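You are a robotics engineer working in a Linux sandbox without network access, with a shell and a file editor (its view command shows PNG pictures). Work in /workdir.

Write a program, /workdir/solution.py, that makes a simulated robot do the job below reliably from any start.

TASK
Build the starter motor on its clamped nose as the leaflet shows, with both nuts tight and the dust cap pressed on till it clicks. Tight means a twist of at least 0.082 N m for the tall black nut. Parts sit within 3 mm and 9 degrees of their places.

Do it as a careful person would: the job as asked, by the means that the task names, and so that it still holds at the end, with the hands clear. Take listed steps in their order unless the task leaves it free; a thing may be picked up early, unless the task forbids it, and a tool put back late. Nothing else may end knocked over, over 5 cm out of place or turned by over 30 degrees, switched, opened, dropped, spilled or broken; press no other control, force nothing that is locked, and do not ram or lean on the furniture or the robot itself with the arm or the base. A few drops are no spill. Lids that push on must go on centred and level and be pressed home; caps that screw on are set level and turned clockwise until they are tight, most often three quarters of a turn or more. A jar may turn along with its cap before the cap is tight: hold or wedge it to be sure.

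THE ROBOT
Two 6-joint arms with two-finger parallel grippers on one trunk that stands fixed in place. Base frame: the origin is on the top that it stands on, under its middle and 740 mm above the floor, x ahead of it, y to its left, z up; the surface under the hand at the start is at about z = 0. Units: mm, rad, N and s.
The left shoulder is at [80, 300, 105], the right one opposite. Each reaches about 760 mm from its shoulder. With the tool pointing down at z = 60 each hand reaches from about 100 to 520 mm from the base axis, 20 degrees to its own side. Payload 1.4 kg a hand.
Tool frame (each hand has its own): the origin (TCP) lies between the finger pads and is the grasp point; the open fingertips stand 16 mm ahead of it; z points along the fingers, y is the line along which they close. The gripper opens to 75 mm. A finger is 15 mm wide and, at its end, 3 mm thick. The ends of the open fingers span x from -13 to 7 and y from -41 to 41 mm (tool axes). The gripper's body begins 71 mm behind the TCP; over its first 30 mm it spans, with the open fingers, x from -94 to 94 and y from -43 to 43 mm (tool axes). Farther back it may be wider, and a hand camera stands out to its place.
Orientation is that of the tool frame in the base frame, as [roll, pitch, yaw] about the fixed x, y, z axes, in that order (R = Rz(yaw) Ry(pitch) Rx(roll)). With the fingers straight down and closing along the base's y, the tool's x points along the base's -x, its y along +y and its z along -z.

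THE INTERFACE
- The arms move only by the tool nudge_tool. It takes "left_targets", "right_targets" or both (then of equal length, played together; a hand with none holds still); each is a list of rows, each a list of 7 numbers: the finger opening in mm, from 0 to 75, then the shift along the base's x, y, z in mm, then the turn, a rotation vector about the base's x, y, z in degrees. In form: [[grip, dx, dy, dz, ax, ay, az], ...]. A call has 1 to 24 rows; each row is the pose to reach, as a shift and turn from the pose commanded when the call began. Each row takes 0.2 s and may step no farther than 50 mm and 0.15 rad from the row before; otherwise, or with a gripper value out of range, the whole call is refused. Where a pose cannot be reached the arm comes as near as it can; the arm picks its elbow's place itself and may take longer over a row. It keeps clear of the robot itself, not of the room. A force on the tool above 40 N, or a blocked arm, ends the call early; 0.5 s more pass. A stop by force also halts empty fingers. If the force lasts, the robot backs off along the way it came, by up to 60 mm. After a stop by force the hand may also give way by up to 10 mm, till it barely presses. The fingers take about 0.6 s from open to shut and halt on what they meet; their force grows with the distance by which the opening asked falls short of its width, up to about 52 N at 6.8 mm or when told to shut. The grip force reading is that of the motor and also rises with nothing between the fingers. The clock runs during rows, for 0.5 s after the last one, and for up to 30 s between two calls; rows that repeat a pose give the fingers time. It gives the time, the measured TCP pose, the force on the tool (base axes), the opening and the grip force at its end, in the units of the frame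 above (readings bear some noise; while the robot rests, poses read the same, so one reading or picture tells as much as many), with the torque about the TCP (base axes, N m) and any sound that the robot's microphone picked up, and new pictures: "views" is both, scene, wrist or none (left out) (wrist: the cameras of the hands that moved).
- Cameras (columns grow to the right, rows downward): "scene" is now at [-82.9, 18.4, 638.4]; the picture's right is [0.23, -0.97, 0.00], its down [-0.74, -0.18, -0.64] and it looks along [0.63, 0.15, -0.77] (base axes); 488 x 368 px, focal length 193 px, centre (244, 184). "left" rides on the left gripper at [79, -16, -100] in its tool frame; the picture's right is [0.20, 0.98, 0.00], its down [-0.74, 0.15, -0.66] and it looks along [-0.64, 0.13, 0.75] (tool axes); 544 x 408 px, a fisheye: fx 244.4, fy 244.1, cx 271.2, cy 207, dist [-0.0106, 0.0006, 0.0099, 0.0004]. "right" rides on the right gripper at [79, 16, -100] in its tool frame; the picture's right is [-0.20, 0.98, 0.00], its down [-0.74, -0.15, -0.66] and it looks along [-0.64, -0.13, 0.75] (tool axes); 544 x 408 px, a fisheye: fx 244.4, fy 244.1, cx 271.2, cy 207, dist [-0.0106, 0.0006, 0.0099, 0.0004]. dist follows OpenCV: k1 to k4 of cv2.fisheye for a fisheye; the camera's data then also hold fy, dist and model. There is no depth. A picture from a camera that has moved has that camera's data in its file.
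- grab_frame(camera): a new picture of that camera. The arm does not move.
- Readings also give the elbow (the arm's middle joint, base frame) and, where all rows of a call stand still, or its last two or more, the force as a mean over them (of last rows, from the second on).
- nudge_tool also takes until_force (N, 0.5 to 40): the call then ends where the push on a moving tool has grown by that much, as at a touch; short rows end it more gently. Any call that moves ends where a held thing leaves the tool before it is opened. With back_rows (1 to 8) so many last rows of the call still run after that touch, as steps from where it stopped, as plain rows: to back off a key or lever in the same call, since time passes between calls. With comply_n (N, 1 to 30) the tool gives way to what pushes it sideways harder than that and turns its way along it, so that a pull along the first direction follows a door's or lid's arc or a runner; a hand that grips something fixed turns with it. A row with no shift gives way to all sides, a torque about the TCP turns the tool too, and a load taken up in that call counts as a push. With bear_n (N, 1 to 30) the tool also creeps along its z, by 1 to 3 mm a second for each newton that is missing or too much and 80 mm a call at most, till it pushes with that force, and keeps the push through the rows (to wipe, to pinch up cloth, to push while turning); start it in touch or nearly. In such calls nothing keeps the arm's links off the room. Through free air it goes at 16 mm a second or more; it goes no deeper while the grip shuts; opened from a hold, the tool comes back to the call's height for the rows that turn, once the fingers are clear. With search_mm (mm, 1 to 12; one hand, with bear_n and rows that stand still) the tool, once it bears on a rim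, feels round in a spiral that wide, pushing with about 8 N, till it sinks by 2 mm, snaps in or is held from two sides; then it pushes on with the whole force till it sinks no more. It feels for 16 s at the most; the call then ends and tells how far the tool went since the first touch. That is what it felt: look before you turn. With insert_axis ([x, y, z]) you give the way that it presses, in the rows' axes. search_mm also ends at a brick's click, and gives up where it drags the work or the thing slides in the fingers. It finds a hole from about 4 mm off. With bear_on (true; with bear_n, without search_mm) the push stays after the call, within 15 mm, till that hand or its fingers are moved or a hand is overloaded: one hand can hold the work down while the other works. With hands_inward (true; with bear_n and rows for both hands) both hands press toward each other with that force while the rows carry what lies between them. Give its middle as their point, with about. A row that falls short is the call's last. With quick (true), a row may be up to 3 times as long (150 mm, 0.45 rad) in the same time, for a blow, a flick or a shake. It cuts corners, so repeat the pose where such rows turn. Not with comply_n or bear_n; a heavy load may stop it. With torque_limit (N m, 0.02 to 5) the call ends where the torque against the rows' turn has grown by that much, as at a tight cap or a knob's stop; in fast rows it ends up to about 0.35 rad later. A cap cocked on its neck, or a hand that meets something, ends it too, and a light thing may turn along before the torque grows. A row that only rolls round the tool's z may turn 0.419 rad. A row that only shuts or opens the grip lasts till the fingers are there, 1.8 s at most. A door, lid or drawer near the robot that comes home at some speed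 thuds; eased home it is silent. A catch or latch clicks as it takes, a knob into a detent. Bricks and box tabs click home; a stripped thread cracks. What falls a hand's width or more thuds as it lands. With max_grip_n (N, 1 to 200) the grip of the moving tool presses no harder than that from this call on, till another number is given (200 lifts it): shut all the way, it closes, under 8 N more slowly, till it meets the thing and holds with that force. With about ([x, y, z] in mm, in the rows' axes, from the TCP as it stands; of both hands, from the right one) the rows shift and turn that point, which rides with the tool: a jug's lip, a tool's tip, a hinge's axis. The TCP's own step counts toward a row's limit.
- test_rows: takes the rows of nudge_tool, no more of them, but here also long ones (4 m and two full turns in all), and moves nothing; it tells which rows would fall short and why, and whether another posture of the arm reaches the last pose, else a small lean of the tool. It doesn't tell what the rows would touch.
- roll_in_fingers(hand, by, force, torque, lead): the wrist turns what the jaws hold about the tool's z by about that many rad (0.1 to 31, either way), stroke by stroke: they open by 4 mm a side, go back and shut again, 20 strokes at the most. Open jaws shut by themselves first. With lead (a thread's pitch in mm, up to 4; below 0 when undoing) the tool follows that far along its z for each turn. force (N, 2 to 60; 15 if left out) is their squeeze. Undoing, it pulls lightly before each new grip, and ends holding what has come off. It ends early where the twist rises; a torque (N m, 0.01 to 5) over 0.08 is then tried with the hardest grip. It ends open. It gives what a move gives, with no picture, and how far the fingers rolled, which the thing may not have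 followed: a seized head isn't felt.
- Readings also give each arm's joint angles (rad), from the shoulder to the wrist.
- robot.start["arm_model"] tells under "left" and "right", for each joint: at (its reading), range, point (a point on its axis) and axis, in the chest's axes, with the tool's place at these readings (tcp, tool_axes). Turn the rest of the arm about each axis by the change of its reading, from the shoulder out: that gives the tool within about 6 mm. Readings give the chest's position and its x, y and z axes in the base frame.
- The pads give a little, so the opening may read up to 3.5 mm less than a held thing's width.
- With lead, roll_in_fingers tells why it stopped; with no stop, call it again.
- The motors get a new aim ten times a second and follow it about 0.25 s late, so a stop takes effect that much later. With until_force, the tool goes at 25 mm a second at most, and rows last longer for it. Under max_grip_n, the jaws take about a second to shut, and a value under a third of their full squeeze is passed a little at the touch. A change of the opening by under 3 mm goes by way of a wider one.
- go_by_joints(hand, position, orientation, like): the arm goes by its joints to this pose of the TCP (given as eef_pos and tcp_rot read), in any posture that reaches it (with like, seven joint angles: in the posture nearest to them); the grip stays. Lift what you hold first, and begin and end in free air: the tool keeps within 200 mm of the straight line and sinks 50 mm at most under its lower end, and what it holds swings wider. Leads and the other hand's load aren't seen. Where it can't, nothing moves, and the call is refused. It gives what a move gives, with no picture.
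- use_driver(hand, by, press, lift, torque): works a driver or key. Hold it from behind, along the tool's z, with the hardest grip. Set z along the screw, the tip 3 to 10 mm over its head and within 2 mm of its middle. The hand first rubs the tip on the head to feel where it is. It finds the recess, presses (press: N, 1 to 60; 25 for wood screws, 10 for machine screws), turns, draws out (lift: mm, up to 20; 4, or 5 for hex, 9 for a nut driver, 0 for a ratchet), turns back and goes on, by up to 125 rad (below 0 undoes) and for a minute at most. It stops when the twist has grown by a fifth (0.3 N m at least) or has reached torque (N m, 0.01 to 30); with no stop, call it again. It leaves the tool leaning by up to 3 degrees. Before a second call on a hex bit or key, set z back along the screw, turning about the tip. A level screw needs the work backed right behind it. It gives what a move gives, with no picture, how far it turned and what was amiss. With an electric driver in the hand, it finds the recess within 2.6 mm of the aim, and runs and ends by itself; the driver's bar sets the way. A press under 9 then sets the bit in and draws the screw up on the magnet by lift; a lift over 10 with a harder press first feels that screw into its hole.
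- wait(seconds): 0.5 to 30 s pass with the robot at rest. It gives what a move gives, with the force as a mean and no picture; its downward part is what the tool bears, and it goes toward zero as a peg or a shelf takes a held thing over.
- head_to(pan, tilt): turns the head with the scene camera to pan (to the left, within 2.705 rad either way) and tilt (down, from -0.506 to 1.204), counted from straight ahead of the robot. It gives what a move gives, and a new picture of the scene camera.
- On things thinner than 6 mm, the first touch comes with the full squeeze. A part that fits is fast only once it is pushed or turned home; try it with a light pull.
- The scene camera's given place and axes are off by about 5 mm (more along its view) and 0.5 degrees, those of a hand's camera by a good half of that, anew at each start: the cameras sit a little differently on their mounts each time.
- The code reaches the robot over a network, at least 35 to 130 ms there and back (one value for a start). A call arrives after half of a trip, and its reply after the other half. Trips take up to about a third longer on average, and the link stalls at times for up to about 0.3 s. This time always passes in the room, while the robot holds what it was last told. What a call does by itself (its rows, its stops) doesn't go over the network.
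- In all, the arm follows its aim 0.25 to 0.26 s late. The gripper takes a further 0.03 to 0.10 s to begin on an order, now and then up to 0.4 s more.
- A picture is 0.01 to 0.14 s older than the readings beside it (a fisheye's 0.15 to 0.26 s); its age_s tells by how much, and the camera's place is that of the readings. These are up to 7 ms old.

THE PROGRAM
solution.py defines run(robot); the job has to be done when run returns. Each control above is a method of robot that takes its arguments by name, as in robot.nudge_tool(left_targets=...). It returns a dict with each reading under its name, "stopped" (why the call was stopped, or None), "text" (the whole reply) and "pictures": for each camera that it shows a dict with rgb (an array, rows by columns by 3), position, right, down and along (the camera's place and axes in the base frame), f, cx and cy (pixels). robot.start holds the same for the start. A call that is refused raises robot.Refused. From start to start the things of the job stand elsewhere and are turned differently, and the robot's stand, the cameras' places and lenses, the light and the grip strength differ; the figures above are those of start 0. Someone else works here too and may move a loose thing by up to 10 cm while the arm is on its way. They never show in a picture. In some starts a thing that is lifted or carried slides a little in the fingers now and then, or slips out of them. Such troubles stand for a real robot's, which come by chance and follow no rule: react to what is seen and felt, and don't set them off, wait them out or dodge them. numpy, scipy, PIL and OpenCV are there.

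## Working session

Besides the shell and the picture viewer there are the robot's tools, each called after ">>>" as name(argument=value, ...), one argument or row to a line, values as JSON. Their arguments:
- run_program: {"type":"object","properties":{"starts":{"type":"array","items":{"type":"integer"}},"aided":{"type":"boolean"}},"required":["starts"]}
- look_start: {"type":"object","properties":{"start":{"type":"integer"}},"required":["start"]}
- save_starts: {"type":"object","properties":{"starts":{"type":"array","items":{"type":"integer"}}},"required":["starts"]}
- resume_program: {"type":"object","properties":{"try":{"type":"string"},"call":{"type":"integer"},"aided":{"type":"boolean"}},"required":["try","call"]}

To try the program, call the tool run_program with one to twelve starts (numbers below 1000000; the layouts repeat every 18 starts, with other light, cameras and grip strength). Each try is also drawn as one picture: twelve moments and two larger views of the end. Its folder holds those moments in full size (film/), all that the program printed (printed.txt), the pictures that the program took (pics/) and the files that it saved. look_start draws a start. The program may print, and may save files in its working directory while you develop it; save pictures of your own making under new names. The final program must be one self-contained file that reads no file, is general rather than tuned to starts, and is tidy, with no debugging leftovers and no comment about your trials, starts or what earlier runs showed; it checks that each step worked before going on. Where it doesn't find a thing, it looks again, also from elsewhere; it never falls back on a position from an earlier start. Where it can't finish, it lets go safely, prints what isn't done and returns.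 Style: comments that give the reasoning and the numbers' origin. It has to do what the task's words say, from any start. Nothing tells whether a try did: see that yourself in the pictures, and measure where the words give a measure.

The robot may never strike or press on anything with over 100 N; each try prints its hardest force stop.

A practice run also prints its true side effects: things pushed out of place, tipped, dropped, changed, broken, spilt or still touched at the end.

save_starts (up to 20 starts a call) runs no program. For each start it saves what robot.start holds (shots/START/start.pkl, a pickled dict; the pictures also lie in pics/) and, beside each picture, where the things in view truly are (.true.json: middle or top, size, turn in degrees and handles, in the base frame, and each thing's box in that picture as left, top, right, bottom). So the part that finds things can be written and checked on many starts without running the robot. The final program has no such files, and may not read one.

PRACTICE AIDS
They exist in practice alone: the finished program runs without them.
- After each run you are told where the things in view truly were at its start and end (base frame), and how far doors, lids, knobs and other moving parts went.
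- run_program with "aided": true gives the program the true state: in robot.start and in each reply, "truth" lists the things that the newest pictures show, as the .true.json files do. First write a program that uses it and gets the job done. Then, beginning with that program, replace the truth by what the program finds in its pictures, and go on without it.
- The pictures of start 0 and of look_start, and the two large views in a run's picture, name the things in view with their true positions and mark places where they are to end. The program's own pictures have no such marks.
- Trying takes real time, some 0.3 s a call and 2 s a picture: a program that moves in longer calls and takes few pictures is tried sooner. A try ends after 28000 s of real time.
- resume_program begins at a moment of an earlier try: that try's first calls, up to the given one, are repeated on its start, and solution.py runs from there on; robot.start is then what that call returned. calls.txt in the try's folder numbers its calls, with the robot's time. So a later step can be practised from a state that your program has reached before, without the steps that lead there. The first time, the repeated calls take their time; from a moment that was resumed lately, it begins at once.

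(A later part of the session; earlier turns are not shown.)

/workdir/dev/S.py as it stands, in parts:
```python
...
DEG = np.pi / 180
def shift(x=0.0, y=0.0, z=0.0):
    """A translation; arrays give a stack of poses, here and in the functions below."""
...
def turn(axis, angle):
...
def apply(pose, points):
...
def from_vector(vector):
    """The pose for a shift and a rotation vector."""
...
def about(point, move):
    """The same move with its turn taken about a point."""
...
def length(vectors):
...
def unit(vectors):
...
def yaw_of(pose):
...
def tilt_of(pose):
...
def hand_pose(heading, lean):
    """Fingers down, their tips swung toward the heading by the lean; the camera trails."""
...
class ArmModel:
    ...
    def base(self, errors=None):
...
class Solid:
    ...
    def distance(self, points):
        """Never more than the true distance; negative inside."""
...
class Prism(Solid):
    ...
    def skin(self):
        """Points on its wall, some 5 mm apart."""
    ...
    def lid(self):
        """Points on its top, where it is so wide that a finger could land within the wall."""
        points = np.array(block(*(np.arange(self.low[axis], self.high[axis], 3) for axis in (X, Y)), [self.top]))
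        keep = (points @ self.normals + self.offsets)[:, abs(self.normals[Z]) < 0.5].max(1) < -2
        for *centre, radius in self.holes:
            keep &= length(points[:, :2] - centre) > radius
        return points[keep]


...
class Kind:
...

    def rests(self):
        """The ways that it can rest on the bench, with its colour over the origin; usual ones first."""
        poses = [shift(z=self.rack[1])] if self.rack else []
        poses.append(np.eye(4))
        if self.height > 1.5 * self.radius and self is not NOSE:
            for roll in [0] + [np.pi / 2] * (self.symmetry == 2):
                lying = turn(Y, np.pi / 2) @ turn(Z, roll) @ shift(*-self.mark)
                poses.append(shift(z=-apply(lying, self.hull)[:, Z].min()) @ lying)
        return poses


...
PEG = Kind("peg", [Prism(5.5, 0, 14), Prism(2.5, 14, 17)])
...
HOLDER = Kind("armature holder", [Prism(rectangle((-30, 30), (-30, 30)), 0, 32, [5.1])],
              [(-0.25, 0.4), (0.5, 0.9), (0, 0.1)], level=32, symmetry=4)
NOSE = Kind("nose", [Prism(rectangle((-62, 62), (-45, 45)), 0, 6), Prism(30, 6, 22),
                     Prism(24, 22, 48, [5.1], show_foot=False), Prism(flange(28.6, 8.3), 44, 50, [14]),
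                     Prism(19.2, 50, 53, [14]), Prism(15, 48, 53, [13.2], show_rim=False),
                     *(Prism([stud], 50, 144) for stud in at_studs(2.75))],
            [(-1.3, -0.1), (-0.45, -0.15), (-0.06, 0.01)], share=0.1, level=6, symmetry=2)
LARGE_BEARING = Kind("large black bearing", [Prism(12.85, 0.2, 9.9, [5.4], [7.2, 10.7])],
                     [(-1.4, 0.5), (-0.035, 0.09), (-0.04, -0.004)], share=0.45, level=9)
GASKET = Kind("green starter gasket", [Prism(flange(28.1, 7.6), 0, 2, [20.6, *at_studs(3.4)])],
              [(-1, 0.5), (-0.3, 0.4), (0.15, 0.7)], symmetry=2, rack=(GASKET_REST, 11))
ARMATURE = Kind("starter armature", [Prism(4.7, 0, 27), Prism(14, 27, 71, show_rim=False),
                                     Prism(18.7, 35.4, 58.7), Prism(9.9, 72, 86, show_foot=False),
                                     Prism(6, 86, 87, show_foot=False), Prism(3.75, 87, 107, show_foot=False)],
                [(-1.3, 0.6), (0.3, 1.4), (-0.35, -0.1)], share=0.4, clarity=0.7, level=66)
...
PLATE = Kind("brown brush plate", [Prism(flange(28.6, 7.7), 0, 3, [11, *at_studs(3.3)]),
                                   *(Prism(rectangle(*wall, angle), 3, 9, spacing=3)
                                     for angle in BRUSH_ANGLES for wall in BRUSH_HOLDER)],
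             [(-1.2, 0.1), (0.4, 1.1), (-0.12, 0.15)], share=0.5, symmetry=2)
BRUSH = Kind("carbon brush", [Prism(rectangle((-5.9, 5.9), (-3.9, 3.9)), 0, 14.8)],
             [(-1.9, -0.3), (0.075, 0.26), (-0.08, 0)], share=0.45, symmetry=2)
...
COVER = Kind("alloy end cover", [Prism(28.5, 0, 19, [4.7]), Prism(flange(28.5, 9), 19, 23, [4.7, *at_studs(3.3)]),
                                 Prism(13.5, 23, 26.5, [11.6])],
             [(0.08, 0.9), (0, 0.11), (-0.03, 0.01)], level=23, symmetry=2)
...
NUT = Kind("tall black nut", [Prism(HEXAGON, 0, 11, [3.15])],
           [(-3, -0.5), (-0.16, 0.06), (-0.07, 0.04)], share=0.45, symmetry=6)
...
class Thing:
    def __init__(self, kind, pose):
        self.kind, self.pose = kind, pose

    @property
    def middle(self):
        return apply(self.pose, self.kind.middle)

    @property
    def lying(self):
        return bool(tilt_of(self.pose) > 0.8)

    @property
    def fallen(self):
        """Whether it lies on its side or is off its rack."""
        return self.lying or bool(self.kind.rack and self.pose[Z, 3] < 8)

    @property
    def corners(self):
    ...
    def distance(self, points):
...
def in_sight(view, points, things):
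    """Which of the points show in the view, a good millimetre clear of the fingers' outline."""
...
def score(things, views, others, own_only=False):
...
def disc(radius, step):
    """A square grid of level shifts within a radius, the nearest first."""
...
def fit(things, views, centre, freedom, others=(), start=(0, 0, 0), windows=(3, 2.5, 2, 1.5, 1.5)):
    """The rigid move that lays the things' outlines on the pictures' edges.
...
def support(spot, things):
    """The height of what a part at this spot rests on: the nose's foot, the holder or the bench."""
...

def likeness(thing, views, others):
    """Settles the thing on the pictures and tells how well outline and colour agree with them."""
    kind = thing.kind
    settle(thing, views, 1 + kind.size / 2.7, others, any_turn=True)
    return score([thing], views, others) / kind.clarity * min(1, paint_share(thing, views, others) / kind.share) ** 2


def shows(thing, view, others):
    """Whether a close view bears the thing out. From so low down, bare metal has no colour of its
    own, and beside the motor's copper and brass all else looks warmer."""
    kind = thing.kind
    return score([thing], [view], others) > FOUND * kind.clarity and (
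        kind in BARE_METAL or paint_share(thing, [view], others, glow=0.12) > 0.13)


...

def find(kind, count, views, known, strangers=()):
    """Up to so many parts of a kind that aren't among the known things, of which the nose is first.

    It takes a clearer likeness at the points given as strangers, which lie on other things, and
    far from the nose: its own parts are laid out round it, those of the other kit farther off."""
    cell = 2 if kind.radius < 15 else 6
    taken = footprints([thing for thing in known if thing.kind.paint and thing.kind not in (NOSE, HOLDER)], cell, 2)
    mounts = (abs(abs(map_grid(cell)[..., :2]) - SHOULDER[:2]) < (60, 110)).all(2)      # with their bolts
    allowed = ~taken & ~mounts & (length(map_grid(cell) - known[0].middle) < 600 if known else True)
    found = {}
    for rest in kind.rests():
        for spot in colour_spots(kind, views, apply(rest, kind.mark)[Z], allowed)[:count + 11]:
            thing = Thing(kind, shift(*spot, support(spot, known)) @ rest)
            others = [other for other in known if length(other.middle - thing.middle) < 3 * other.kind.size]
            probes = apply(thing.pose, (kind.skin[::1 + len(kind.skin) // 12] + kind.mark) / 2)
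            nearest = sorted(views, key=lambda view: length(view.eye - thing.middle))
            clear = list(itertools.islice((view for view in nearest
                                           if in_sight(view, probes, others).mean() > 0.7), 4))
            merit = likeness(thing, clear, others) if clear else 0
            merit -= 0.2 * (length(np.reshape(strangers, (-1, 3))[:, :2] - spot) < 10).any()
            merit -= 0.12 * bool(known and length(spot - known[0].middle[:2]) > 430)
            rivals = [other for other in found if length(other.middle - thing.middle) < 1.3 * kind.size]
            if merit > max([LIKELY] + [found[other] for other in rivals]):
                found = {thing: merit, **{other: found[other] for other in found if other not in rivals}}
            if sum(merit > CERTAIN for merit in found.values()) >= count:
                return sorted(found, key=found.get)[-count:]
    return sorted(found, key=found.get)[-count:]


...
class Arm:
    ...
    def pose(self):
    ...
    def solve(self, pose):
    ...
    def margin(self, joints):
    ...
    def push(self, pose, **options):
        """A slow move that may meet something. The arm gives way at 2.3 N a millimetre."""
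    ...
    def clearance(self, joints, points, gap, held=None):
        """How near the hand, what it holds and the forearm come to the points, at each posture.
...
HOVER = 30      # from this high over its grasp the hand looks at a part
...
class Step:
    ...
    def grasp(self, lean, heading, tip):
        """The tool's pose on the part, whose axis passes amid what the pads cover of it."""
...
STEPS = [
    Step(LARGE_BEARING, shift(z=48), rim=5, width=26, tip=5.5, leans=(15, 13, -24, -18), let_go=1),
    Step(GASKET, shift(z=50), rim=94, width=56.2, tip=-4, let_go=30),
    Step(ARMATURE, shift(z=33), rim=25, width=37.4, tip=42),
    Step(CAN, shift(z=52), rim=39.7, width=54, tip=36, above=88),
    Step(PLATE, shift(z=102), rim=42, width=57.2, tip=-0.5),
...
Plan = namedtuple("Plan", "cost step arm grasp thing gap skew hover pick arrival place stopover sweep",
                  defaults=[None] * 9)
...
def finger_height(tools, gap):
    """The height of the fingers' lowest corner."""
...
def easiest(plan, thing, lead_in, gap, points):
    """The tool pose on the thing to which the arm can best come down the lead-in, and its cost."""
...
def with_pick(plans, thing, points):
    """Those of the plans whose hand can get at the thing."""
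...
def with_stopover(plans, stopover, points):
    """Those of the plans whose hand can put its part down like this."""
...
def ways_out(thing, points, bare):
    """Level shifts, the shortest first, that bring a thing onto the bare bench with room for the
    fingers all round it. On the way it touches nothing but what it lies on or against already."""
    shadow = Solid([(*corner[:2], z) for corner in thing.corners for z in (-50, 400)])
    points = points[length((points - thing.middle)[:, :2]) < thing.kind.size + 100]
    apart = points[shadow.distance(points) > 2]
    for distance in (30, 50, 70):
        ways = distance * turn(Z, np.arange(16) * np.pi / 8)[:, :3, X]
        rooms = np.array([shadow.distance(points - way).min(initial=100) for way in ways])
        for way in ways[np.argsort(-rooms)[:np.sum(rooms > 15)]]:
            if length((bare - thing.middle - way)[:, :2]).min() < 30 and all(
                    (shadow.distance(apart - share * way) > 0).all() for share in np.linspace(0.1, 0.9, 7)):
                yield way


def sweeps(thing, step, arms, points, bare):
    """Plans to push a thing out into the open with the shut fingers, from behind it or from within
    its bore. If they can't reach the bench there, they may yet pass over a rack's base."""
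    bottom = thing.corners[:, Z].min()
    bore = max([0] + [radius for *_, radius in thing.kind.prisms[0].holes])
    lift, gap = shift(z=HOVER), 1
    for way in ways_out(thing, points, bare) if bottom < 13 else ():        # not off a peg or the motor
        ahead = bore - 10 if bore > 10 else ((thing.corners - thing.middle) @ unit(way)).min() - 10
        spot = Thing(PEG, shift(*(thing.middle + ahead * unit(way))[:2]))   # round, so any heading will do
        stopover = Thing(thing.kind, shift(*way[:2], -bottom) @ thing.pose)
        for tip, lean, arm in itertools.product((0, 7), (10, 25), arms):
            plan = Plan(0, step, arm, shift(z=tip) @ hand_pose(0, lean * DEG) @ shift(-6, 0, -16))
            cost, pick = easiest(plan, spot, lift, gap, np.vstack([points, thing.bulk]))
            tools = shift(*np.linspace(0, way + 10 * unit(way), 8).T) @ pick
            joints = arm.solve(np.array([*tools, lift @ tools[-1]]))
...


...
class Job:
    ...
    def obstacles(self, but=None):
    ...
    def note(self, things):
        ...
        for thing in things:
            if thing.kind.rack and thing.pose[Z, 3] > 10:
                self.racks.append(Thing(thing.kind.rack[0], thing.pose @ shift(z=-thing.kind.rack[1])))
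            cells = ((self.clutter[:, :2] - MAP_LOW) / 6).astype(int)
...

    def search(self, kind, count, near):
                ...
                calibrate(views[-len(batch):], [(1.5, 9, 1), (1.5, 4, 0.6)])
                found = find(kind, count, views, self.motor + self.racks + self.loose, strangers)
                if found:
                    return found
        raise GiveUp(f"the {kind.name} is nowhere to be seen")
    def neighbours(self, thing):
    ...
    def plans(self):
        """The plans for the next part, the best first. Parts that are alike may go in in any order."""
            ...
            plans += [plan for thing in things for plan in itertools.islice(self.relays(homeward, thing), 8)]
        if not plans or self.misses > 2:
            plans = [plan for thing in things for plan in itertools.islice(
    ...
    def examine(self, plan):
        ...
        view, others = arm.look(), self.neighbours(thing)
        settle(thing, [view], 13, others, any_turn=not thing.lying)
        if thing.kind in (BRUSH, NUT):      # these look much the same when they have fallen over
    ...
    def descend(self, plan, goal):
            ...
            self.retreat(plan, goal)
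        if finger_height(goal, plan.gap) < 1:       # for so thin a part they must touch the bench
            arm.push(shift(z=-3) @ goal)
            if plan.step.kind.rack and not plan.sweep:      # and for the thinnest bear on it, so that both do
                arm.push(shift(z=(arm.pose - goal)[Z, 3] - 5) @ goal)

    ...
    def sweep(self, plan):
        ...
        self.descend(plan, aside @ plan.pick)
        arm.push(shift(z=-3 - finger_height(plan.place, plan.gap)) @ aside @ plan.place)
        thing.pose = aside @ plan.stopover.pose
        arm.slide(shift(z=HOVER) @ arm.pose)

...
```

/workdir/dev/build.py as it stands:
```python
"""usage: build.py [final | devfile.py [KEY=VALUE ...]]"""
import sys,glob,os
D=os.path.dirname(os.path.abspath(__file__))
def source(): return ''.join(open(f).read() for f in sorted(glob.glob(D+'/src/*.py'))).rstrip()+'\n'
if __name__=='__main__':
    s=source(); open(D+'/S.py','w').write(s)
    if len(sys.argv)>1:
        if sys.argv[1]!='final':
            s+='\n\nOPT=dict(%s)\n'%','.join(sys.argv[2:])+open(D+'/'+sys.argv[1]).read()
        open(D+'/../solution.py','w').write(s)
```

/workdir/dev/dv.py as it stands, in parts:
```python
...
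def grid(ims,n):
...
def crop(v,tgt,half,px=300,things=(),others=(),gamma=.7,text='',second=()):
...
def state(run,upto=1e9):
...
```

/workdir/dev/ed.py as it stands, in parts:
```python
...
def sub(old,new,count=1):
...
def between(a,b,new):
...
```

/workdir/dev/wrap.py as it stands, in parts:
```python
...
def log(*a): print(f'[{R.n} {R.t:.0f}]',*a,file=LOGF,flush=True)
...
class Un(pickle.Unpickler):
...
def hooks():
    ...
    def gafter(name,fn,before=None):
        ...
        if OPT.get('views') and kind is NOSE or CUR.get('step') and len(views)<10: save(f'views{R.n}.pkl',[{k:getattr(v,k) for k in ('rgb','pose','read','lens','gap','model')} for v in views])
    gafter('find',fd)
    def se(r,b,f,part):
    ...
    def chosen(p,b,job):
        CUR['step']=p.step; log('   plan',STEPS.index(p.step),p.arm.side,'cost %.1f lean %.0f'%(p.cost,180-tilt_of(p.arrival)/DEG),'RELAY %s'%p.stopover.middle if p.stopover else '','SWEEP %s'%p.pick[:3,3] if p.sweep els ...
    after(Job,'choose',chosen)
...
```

```bash
cd /workdir/dev; cat > e1.py <<'EOF'
from ed import *
sub('''    def rests(self):
        """The ways that it can rest on the bench, with its colour over the origin; usual ones first."""''','''    def rests(self, dropped=False):
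        """The ways that it can rest on the bench, with its colour over the origin; usual ones first.
        A squat part stays on its side only by chance, after it has dropped."""''')
sub("if self.height > 1.5 * self.radius and self is not NOSE:","if self.height > (0.7 if dropped else 1.5) * self.radius and self is not NOSE:")
sub('''def likeness(thing, views, others):''','''def clear_views(thing, views, others):
    """The four nearest views in which little of the thing is hidden."""
    kind = thing.kind
    probes = apply(thing.pose, (kind.skin[::1 + len(kind.skin) // 12] + kind.mark) / 2)
    nearest = sorted(views, key=lambda view: length(view.eye - thing.middle))
    return list(itertools.islice((view for view in nearest if in_sight(view, probes, others).mean() > 0.7), 4))


def likeness(thing, views, others):''')
between('''            probes = apply(thing.pose, (kind.skin[::1 + len(kind.skin) // 12] + kind.mark) / 2)
            nearest''','''            merit = likeness''','''            clear = clear_views(thing, views, others)
''')
sub('''def shows(thing, view, others):''','''def prop_up(thing, views, others):
    """Tilts a wide part that has dropped, if it clearly fits better with one side up on something."""
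    views = clear_views(Thing(thing.kind, shift(z=12) @ thing.pose), views, others)
    best = score([thing], views, others) + 0.1
    level = shift(z=support(thing.middle, others) - thing.pose[Z, 3]) @ thing.pose
    for tilt in disc(0.3, 0.2):
        rise = length(tilt) * thing.kind.radius * 0.7
        trial = Thing(thing.kind, about(level[:3, 3], from_vector([0, 0, rise, *tilt])) @ level)
        for _ in range(3):
            trial.pose = fit([trial], views, trial.middle, np.diag([3, 3, 3, 0.2, 0.2, 0.2]),
                             windows=(5, 4, 3, 2, 1.5)) @ trial.pose
        merit = score([trial], views, others)
        if merit > best:
            best, thing.pose = merit, trial.pose


def shows(thing, view, others):''')
sub("def find(kind, count, views, known, strangers=()):","def find(kind, count, views, known, strangers=(), dropped=False):")
sub("    for rest in kind.rests():\n        for spot","    for rest in kind.rests(dropped):\n        for spot")
sub('''                found = find(kind, count, views, self.motor + self.racks + self.loose, strangers)
                if found:
''','''                found = find(kind, count, views, self.motor + self.racks + self.loose, strangers, kind in self.mapped)
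                for thing in found if kind in (GASKET, PLATE, COVER) else ():
                    prop_up(thing, views, self.neighbours(thing))
                if found:
''')
sub('''            if thing.kind.rack and thing.pose[Z, 3] > 10:
''','''            if thing.kind.rack and abs(thing.pose[Z, 3] - thing.kind.rack[1]) < 1 and not thing.askew and all(
                    length(rack.middle - thing.middle) > thing.kind.size + 10 for rack in self.racks):
''')
sub('''    @property
    def fallen(self):''','''    @property
    def askew(self):
        return bool(0.04 < tilt_of(self.pose) <= 0.8)

    @property
    def fallen(self):''')
sub("any_turn=not thing.lying)","any_turn=not (thing.lying or thing.askew))")
sub("if not plans or self.misses > 2:","if not plans or self.misses > 2 or things[0].askew:")
between('''    """Plans to push a thing out into the open''',None,'''    """Plans to push a thing out into the open with the shut fingers, from within its bore or from
    behind it. If they can't reach the bench there, they may yet pass over a rack's base."""
    kind, bottom = thing.kind, thing.corners[:, Z].min()
    if bottom > (12 if kind.rack and kind.rack[0] is PEG else HOLDER.height + 5):       # on a peg or the motor
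        return
    bore = max([0] + [radius for *_, radius in kind.prisms[0].holes])
    lift, gap = shift(z=HOVER), 1
    for way in ways_out(thing, points, bare):
        starts = [bore - 10] * (bore > 10) + [((thing.corners - thing.middle) @ unit(way)).min() - 10]
        for start, tip, lean, arm in itertools.product(starts, (0, max(7, bottom + 0.5)), (10, 25), arms):
            spot = Thing(PEG, shift(*(thing.middle + start * unit(way))[:2]))       # round: any heading will do
            plan = Plan(0, step, arm, shift(z=tip) @ hand_pose(0, lean * DEG) @ shift(-6, 0, -16))
            cost, pick = easiest(plan, spot, lift, gap, np.vstack([points, thing.bulk]))
            tools = shift(*np.linspace(0, way + 10 * unit(way), 12).T) @ pick
            joints = arm.solve(np.array([*tools, lift @ tools[-1]]))
            if cost < np.inf and arm.margin(joints).min() > 0 and arm.clearance(joints, points, gap).min() > 0:
                yield plan._replace(cost=cost + 0.1 * tip + 0.01 * length(way), thing=thing, gap=gap, sweep=True,
                                    hover=lift @ pick, pick=pick, arrival=lift @ tools[-1],
                                    place=shift(z=-tip * (tip < 15)) @ tools[-1])


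''')
sub("for distance in (30, 50, 70):","for distance in (30, 50, 70, 90):")
sub("< thing.kind.size + 100]","< thing.kind.size + 120]")
sub('''        arm.push(shift(z=-3 - finger_height(plan.place, plan.gap)) @ aside @ plan.place)
        thing.pose = aside @ plan.stopover.pose
''','''        self.loose.remove(thing)        # it will be looked for anew
        arm.push(shift(z=-3) @ aside @ plan.place)
''')
sub("'SWEEP %s'%p.pick[:3,3]","'SWEEP %s %s'%(p.pick[:3,3],p.place[:3,3])")
sub("    gafter('find',fd)","    gafter('find',fd); gafter('prop_up',lambda r,b,t,*a:log('   prop',t.middle,'%.0f'%(tilt_of(t.pose)/DEG)))")
EOF
python e1.py; python build.py; cat > t16.py <<'EOF'
from dv import *
import time
ims=[]
for run,n in (('041_start174',148),('046_start192',223),('046_start192',311),('046_start197',304),('046_start180',235),('046_start185',283)):
    n=max(k for k in (int(f.split('views')[1][:-4]) for f in glob.glob(f'/workdir/runs/{run}/views*.pkl')) if k<=n)
    J=state(run,n-1); J.misses=0; J.racks=state(run,100).racks; J.loose=[t for t in J.loose if t.kind is not GASKET]; V=views(run,n); t0=time.time()
    t=find(GASKET,1,V,J.motor+J.racks+J.loose,list(J.clutter),True)[0]; o=J.neighbours(t); C=clear_views(Thing(t.kind,shift(z=12)@t.pose),V,o); a=t.middle,score([t],C,o); prop_up(t,V,o)
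    print(run,n,a[0],'%.2f'%a[1],'->',t.middle,'%.2f tilt %.0f'%(score([t],C,o),tilt_of(t.pose)/DEG),'%.0fs'%(time.time()-t0)); J.note([t]); J.permitted=lambda p:True; t0=time.time(); P=J.plans()
    for p in P[:1]: print('    %.1f'%p.cost,p.arm.side,p.pick[:3,3],p.place[:3,3],p.sweep,'%.0fs'%(time.time()-t0))
    ims.append(crop(C[0],t.middle,70,330,[t],second=[Thing(PEG,shift(*apply(q,[0,0,16]))) for q in (P[0].pick,P[0].place)] if P and P[0].sweep else ()))
cv2.imwrite('/workdir/tmp/a.png',grid(ims,3))
EOF
rm -f ../tmp/a.png; export OMP_NUM_THREADS=1; python t16.py
```

```text
041_start174 148 [307.1 366.0   1.0] 0.46 -> [307.9 365.1   7.8] 0.62 tilt 17 2s
    1.3 left [317.7 366.1  16.8] [373.2 389.0  16.8] True 1s
046_start192 223 [279.7 340.7  12.0] 0.48 -> [279.7 340.7  10.4] 0.63 tilt 14 1s
    1.9 left [277.8 347.0  23.4] [345.4 136.9  93.0] None 1s
046_start192 311 [295.0 350.5  12.0] 0.40 -> [294.1 350.7   8.6] 0.62 tilt 18 1s
    1.8 left [297.9 352.6  24.2] [345.1 133.5  97.1] None 0s
046_start197 304 [332.9 298.7   1.0] 0.60 -> [332.9 298.7   1.0] 0.60 tilt 0 2s
    0.9 left [342.3 293.4  17.0] [379.3 278.1  17.0] True 2s
046_start180 235 [367.8 185.2  33.0] 0.63 -> [367.8 185.2  33.0] 0.63 tilt 0 2s
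046_start185 283 [347.8  61.3  18.0] 0.18 -> [347.8  61.3  18.0] 0.18 tilt 0 1s
```

View /workdir/tmp/a.png

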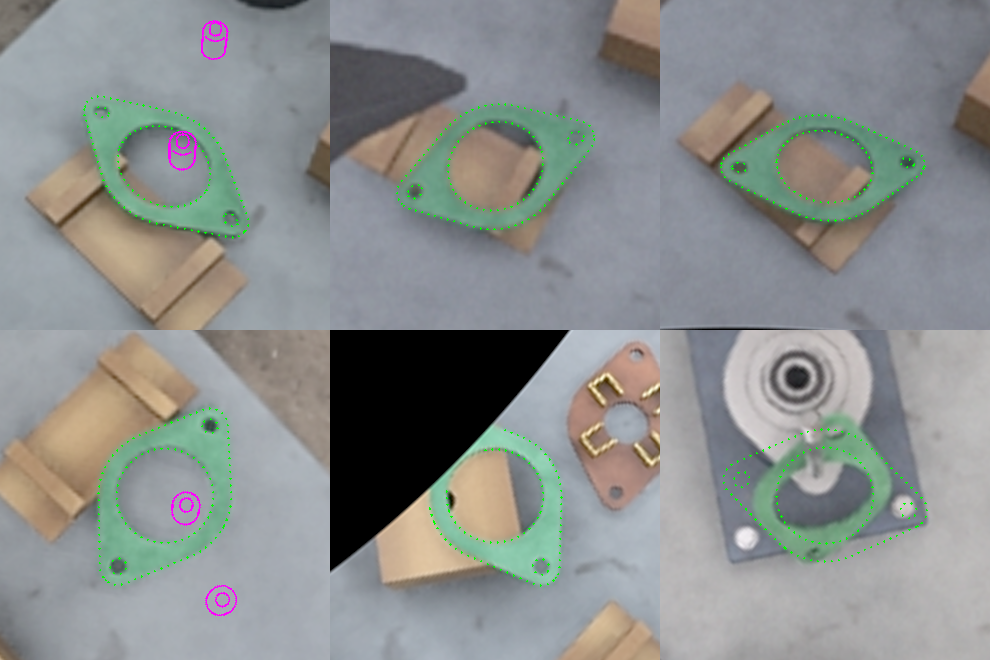

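```bash
cd /workdir/dev; cat > e1.py <<'EOF'
from ed import *
sub("apart = points[shadow.distance(points) > 2]","apart = points[(shadow.distance(points) > 2) & (points[:, Z] > thing.bottom + 2 * thing.askew + 0.5)]")
sub('''On the way it touches nothing but what it lies on or against already."""''','''On the way it meets nothing but what it lies on or against already."""''')
between('''        """Whether it lies on its side or is off its rack."""''','''    @property
    def corners''','''        """Whether it lies on its side, or is neither on its rack nor up on the motor."""
        return self.lying or bool(self.kind.rack and not self.racked and self.bottom < 45)

    @property
    def racked(self):
        return bool(self.kind.rack and abs(self.bottom - self.kind.rack[1]) < 1 and not self.askew)

    @property
    def bottom(self):
        return self.corners[:, Z].min()

''')
sub('''            if thing.kind.rack and abs(thing.pose[Z, 3] - thing.kind.rack[1]) < 1 and not thing.askew and all(
                    length(rack.middle - thing.middle) > thing.kind.size + 10 for rack in self.racks):
''','''            if thing.racked and all(length(rack.middle - thing.middle) > thing.kind.size + 10 for rack in self.racks):
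''')
sub('''    kind, bottom = thing.kind, thing.corners[:, Z].min()
    if bottom > (12 if kind.rack and kind.rack[0] is PEG else HOLDER.height + 5):       # on a peg or the motor
        return
    bore = max([0] + [radius for *_, radius in kind.prisms[0].holes])
''','''    if thing.bottom > 45 or thing.racked and thing.kind is not GASKET:      # on the motor or on a peg
        return
    bore = max([0] + [radius for *_, radius in thing.kind.prisms[0].holes])
''')
sub("(0, max(7, bottom + 0.5))","(0, max(7, thing.bottom))")
sub('''for axis in (X, Y)), [self.top]))''','''for axis in (X, Y)), [self.top - 1]))''')
sub('''"""Points on its top, where it is so wide that a finger could land within the wall."""''','''"""Points just under its top, where it is so wide that a finger could land within the wall."""''')
sub('''        if finger_height(goal, plan.gap) < 1:       # for so thin a part they must touch the bench
            arm.push(shift(z=-3) @ goal)
            if plan.step.kind.rack and not plan.sweep:      # and for the thinnest bear on it, so that both do
''','''        # For a thin part they must touch what it lies on, and for the thinnest bear on that, so that both do.
        if finger_height(goal, plan.gap) < support(plan.thing.middle, self.motor + self.racks) + 1:
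            arm.push(shift(z=-3) @ goal)
            if plan.step.kind.rack and not plan.sweep:
''')
EOF
python e1.py; python build.py;  export OMP_NUM_THREADS=1; python t16.py; python - <<'EOF'
from dv import *
import time
run='046_start195'; 
for n in (240,354):
    n=max(k for k in (int(f.split('views')[1][:-4]) for f in glob.glob(f'/workdir/runs/{run}/views*.pkl')) if k<=n)
    J=state(run,n-1); J.misses=0; V=views(run,n); J.loose=[t for t in J.loose if t.kind is not LARGE_BEARING]
    r=find(LARGE_BEARING,1,V,J.motor+J.racks+J.loose,list(J.clutter),True); print(n,[(t.middle,t.lying,likeness(t,clear_views(t,V,[]),[])) for t in r])
    if r:
        J.note(r); J.permitted=lambda p:True; t0=time.time(); P=J.plans()
        for p in P[:2]: print('    %.1f'%p.cost,p.arm.side,p.pick[:3,3],tilt_of(p.pick)/DEG,p.place[:3,3],tilt_of(p.place)/DEG,p.sweep,'%.0fs'%(time.time()-t0))
EOF
python l.py 046_start195 90 262 | grep -E "find|like|DROP|PRINT" | cut -c1-100
```

```text
041_start174 148 [307.1 366.0   1.0] 0.46 -> [307.9 365.1   7.8] 0.62 tilt 17 2s
    1.2 left [317.1 370.3  17.0] [372.5 393.3  17.0] True 1s
046_start192 223 [279.7 340.7  12.0] 0.48 -> [279.7 340.7  10.4] 0.63 tilt 14 1s
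    1.6 left [280.3 345.2  25.8] [345.4 133.5  97.1] None 1s
046_start192 311 [295.0 350.5  12.0] 0.40 -> [294.1 350.7   8.6] 0.62 tilt 18 1s
    1.8 left [297.9 352.6  24.2] [345.1 133.5  97.1] None 0s
046_start197 304 [332.9 298.7   1.0] 0.60 -> [332.9 298.7   1.0] 0.60 tilt 0 2s
    0.7 left [341.5 294.0  17.0] [378.5 278.7  17.0] True 3s
046_start180 235 [367.8 185.2  33.0] 0.63 -> [367.8 185.2  33.0] 0.63 tilt 0 2s
    2.2 left [366.1 186.7  49.0] [358.9  31.1  97.0] None 0s
046_start185 283 [347.8  61.3  18.0] 0.18 -> [347.8  61.3  18.0] 0.18 tilt 0 1s
157 [(array([ 379.1, -139.7,   12.8]), True, np.float64(0.33724760505486806))]
    0.5 right [ 398.7 -157.0   16.8] 169.99999999999997 [ 370.4 -128.7   16.8] 169.99999999999997 True 9s
    0.9 right [ 395.0 -157.4   17.0] 155.0 [ 366.7 -129.1   17.0] 155.0 True 9s
348 [(array([ 378.5, -139.1,   12.8]), True, np.float64(0.2732014048090008))]
    1.2 right [ 390.6 -160.1   16.8] 169.99999999999997 [ 375.3 -123.1   16.8] 169.99999999999997 True 4s
    1.4 right [ 370.2 -161.8   17.0] 155.0 [ 385.5 -124.9   17.0] 155.0 True 4s
90 like [338.2 -81.1 5] [.2 .0 .0] 0 L62 s62 p55
98 DROP [366.8 -46.6 211.9]
100 PRINT Trying again: test drop
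128 find large black bearing 7 [380 -140 5]
134 like [375.1 -144.7 5] [-4.6 -4.3 .0] 0 L9 s9 p18
134 PRINT Trying again: the large black bearing isn't where it was
157 find large black bearing 7
219 find large black bearing 26 [438 -429 5]
225 like [439.2 -430.3 5] [.8 -1.3 .0] 0 L20 s20 p30
234 PRINT Trying again: the fingers missed the large black bearing
240 like [441.3 -428.4 5] [2.1 1.9 .0] 0 L18 s18 p12
240 PRINT Trying again: the large black bearing isn't where it was
262 find large black bearing 7
```

```bash
cd /workdir/dev; export OMP_NUM_THREADS=1; python - <<'EOF'
from dv import *
run='046_start195'; n=157
J=state(run,n-1); J.misses=0; V=views(run,n); J.loose=[t for t in J.loose if t.kind is not LARGE_BEARING]
t=find(LARGE_BEARING,1,V,J.motor+J.racks+J.loose,list(J.clutter),True)[0]; pts=J.obstacles(); print(yaw_of(t.pose@turn(Y,-np.pi/2))/DEG)
for st in (STEPS[0],STEPS[11],STEPS[14],STEPS[5]):
  for lean in (50,57):
    g=st.grasp(lean,0,st.tip); P=[Plan(0,st,a,g) for a in J.arms]
    lying=st.kind.rests(True)[1]
    print(st.kind.name,lean,len(with_pick(P,t,pts)) if st is STEPS[0] else '',''.join(str(len(with_pick(P,Thing(st.kind,shift(300,-100)@turn(Z,a*DEG)@lying),pts[:1]))) for a in range(0,360,30)),len(with_stopover(P,Thing(st.kind,shift(300,-100)),pts[:1])))
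EOF
```

```text
-168.2774733046152
large black bearing 50 0 001011100111 2
large black bearing 57 1 011111110111 0
small blue bearing 50  001011100111 2
small blue bearing 57  011111110111 0
tall black nut 50  101122101122 2
tall black nut 57  111122111122 0
carbon brush 50  101122101122 2
carbon brush 57  111122111122 0
```

```bash
cd /workdir/dev; cat > e1.py <<'EOF'
from ed import *
between('''    if thing.kind in (BRUSH, NUT):      # the jaws square''','''    found = []
    for plan, (risk''','''    if thing.lying and thing.kind is not ARMATURE:      # either end may be the top
        skews.append((0, turn(X, np.pi)))
    elif thing.kind in (BRUSH, NUT):        # the jaws square these up
        skews += [(0.8, turn(Z, 0.4)), (0.8, turn(Z, -0.4))]
''')
EOF
python e1.py; python build.py wrap.py views=1 stop=5 "drop=('e','a')" times=1 rows=9 most=9
```

```text
(no output)
```

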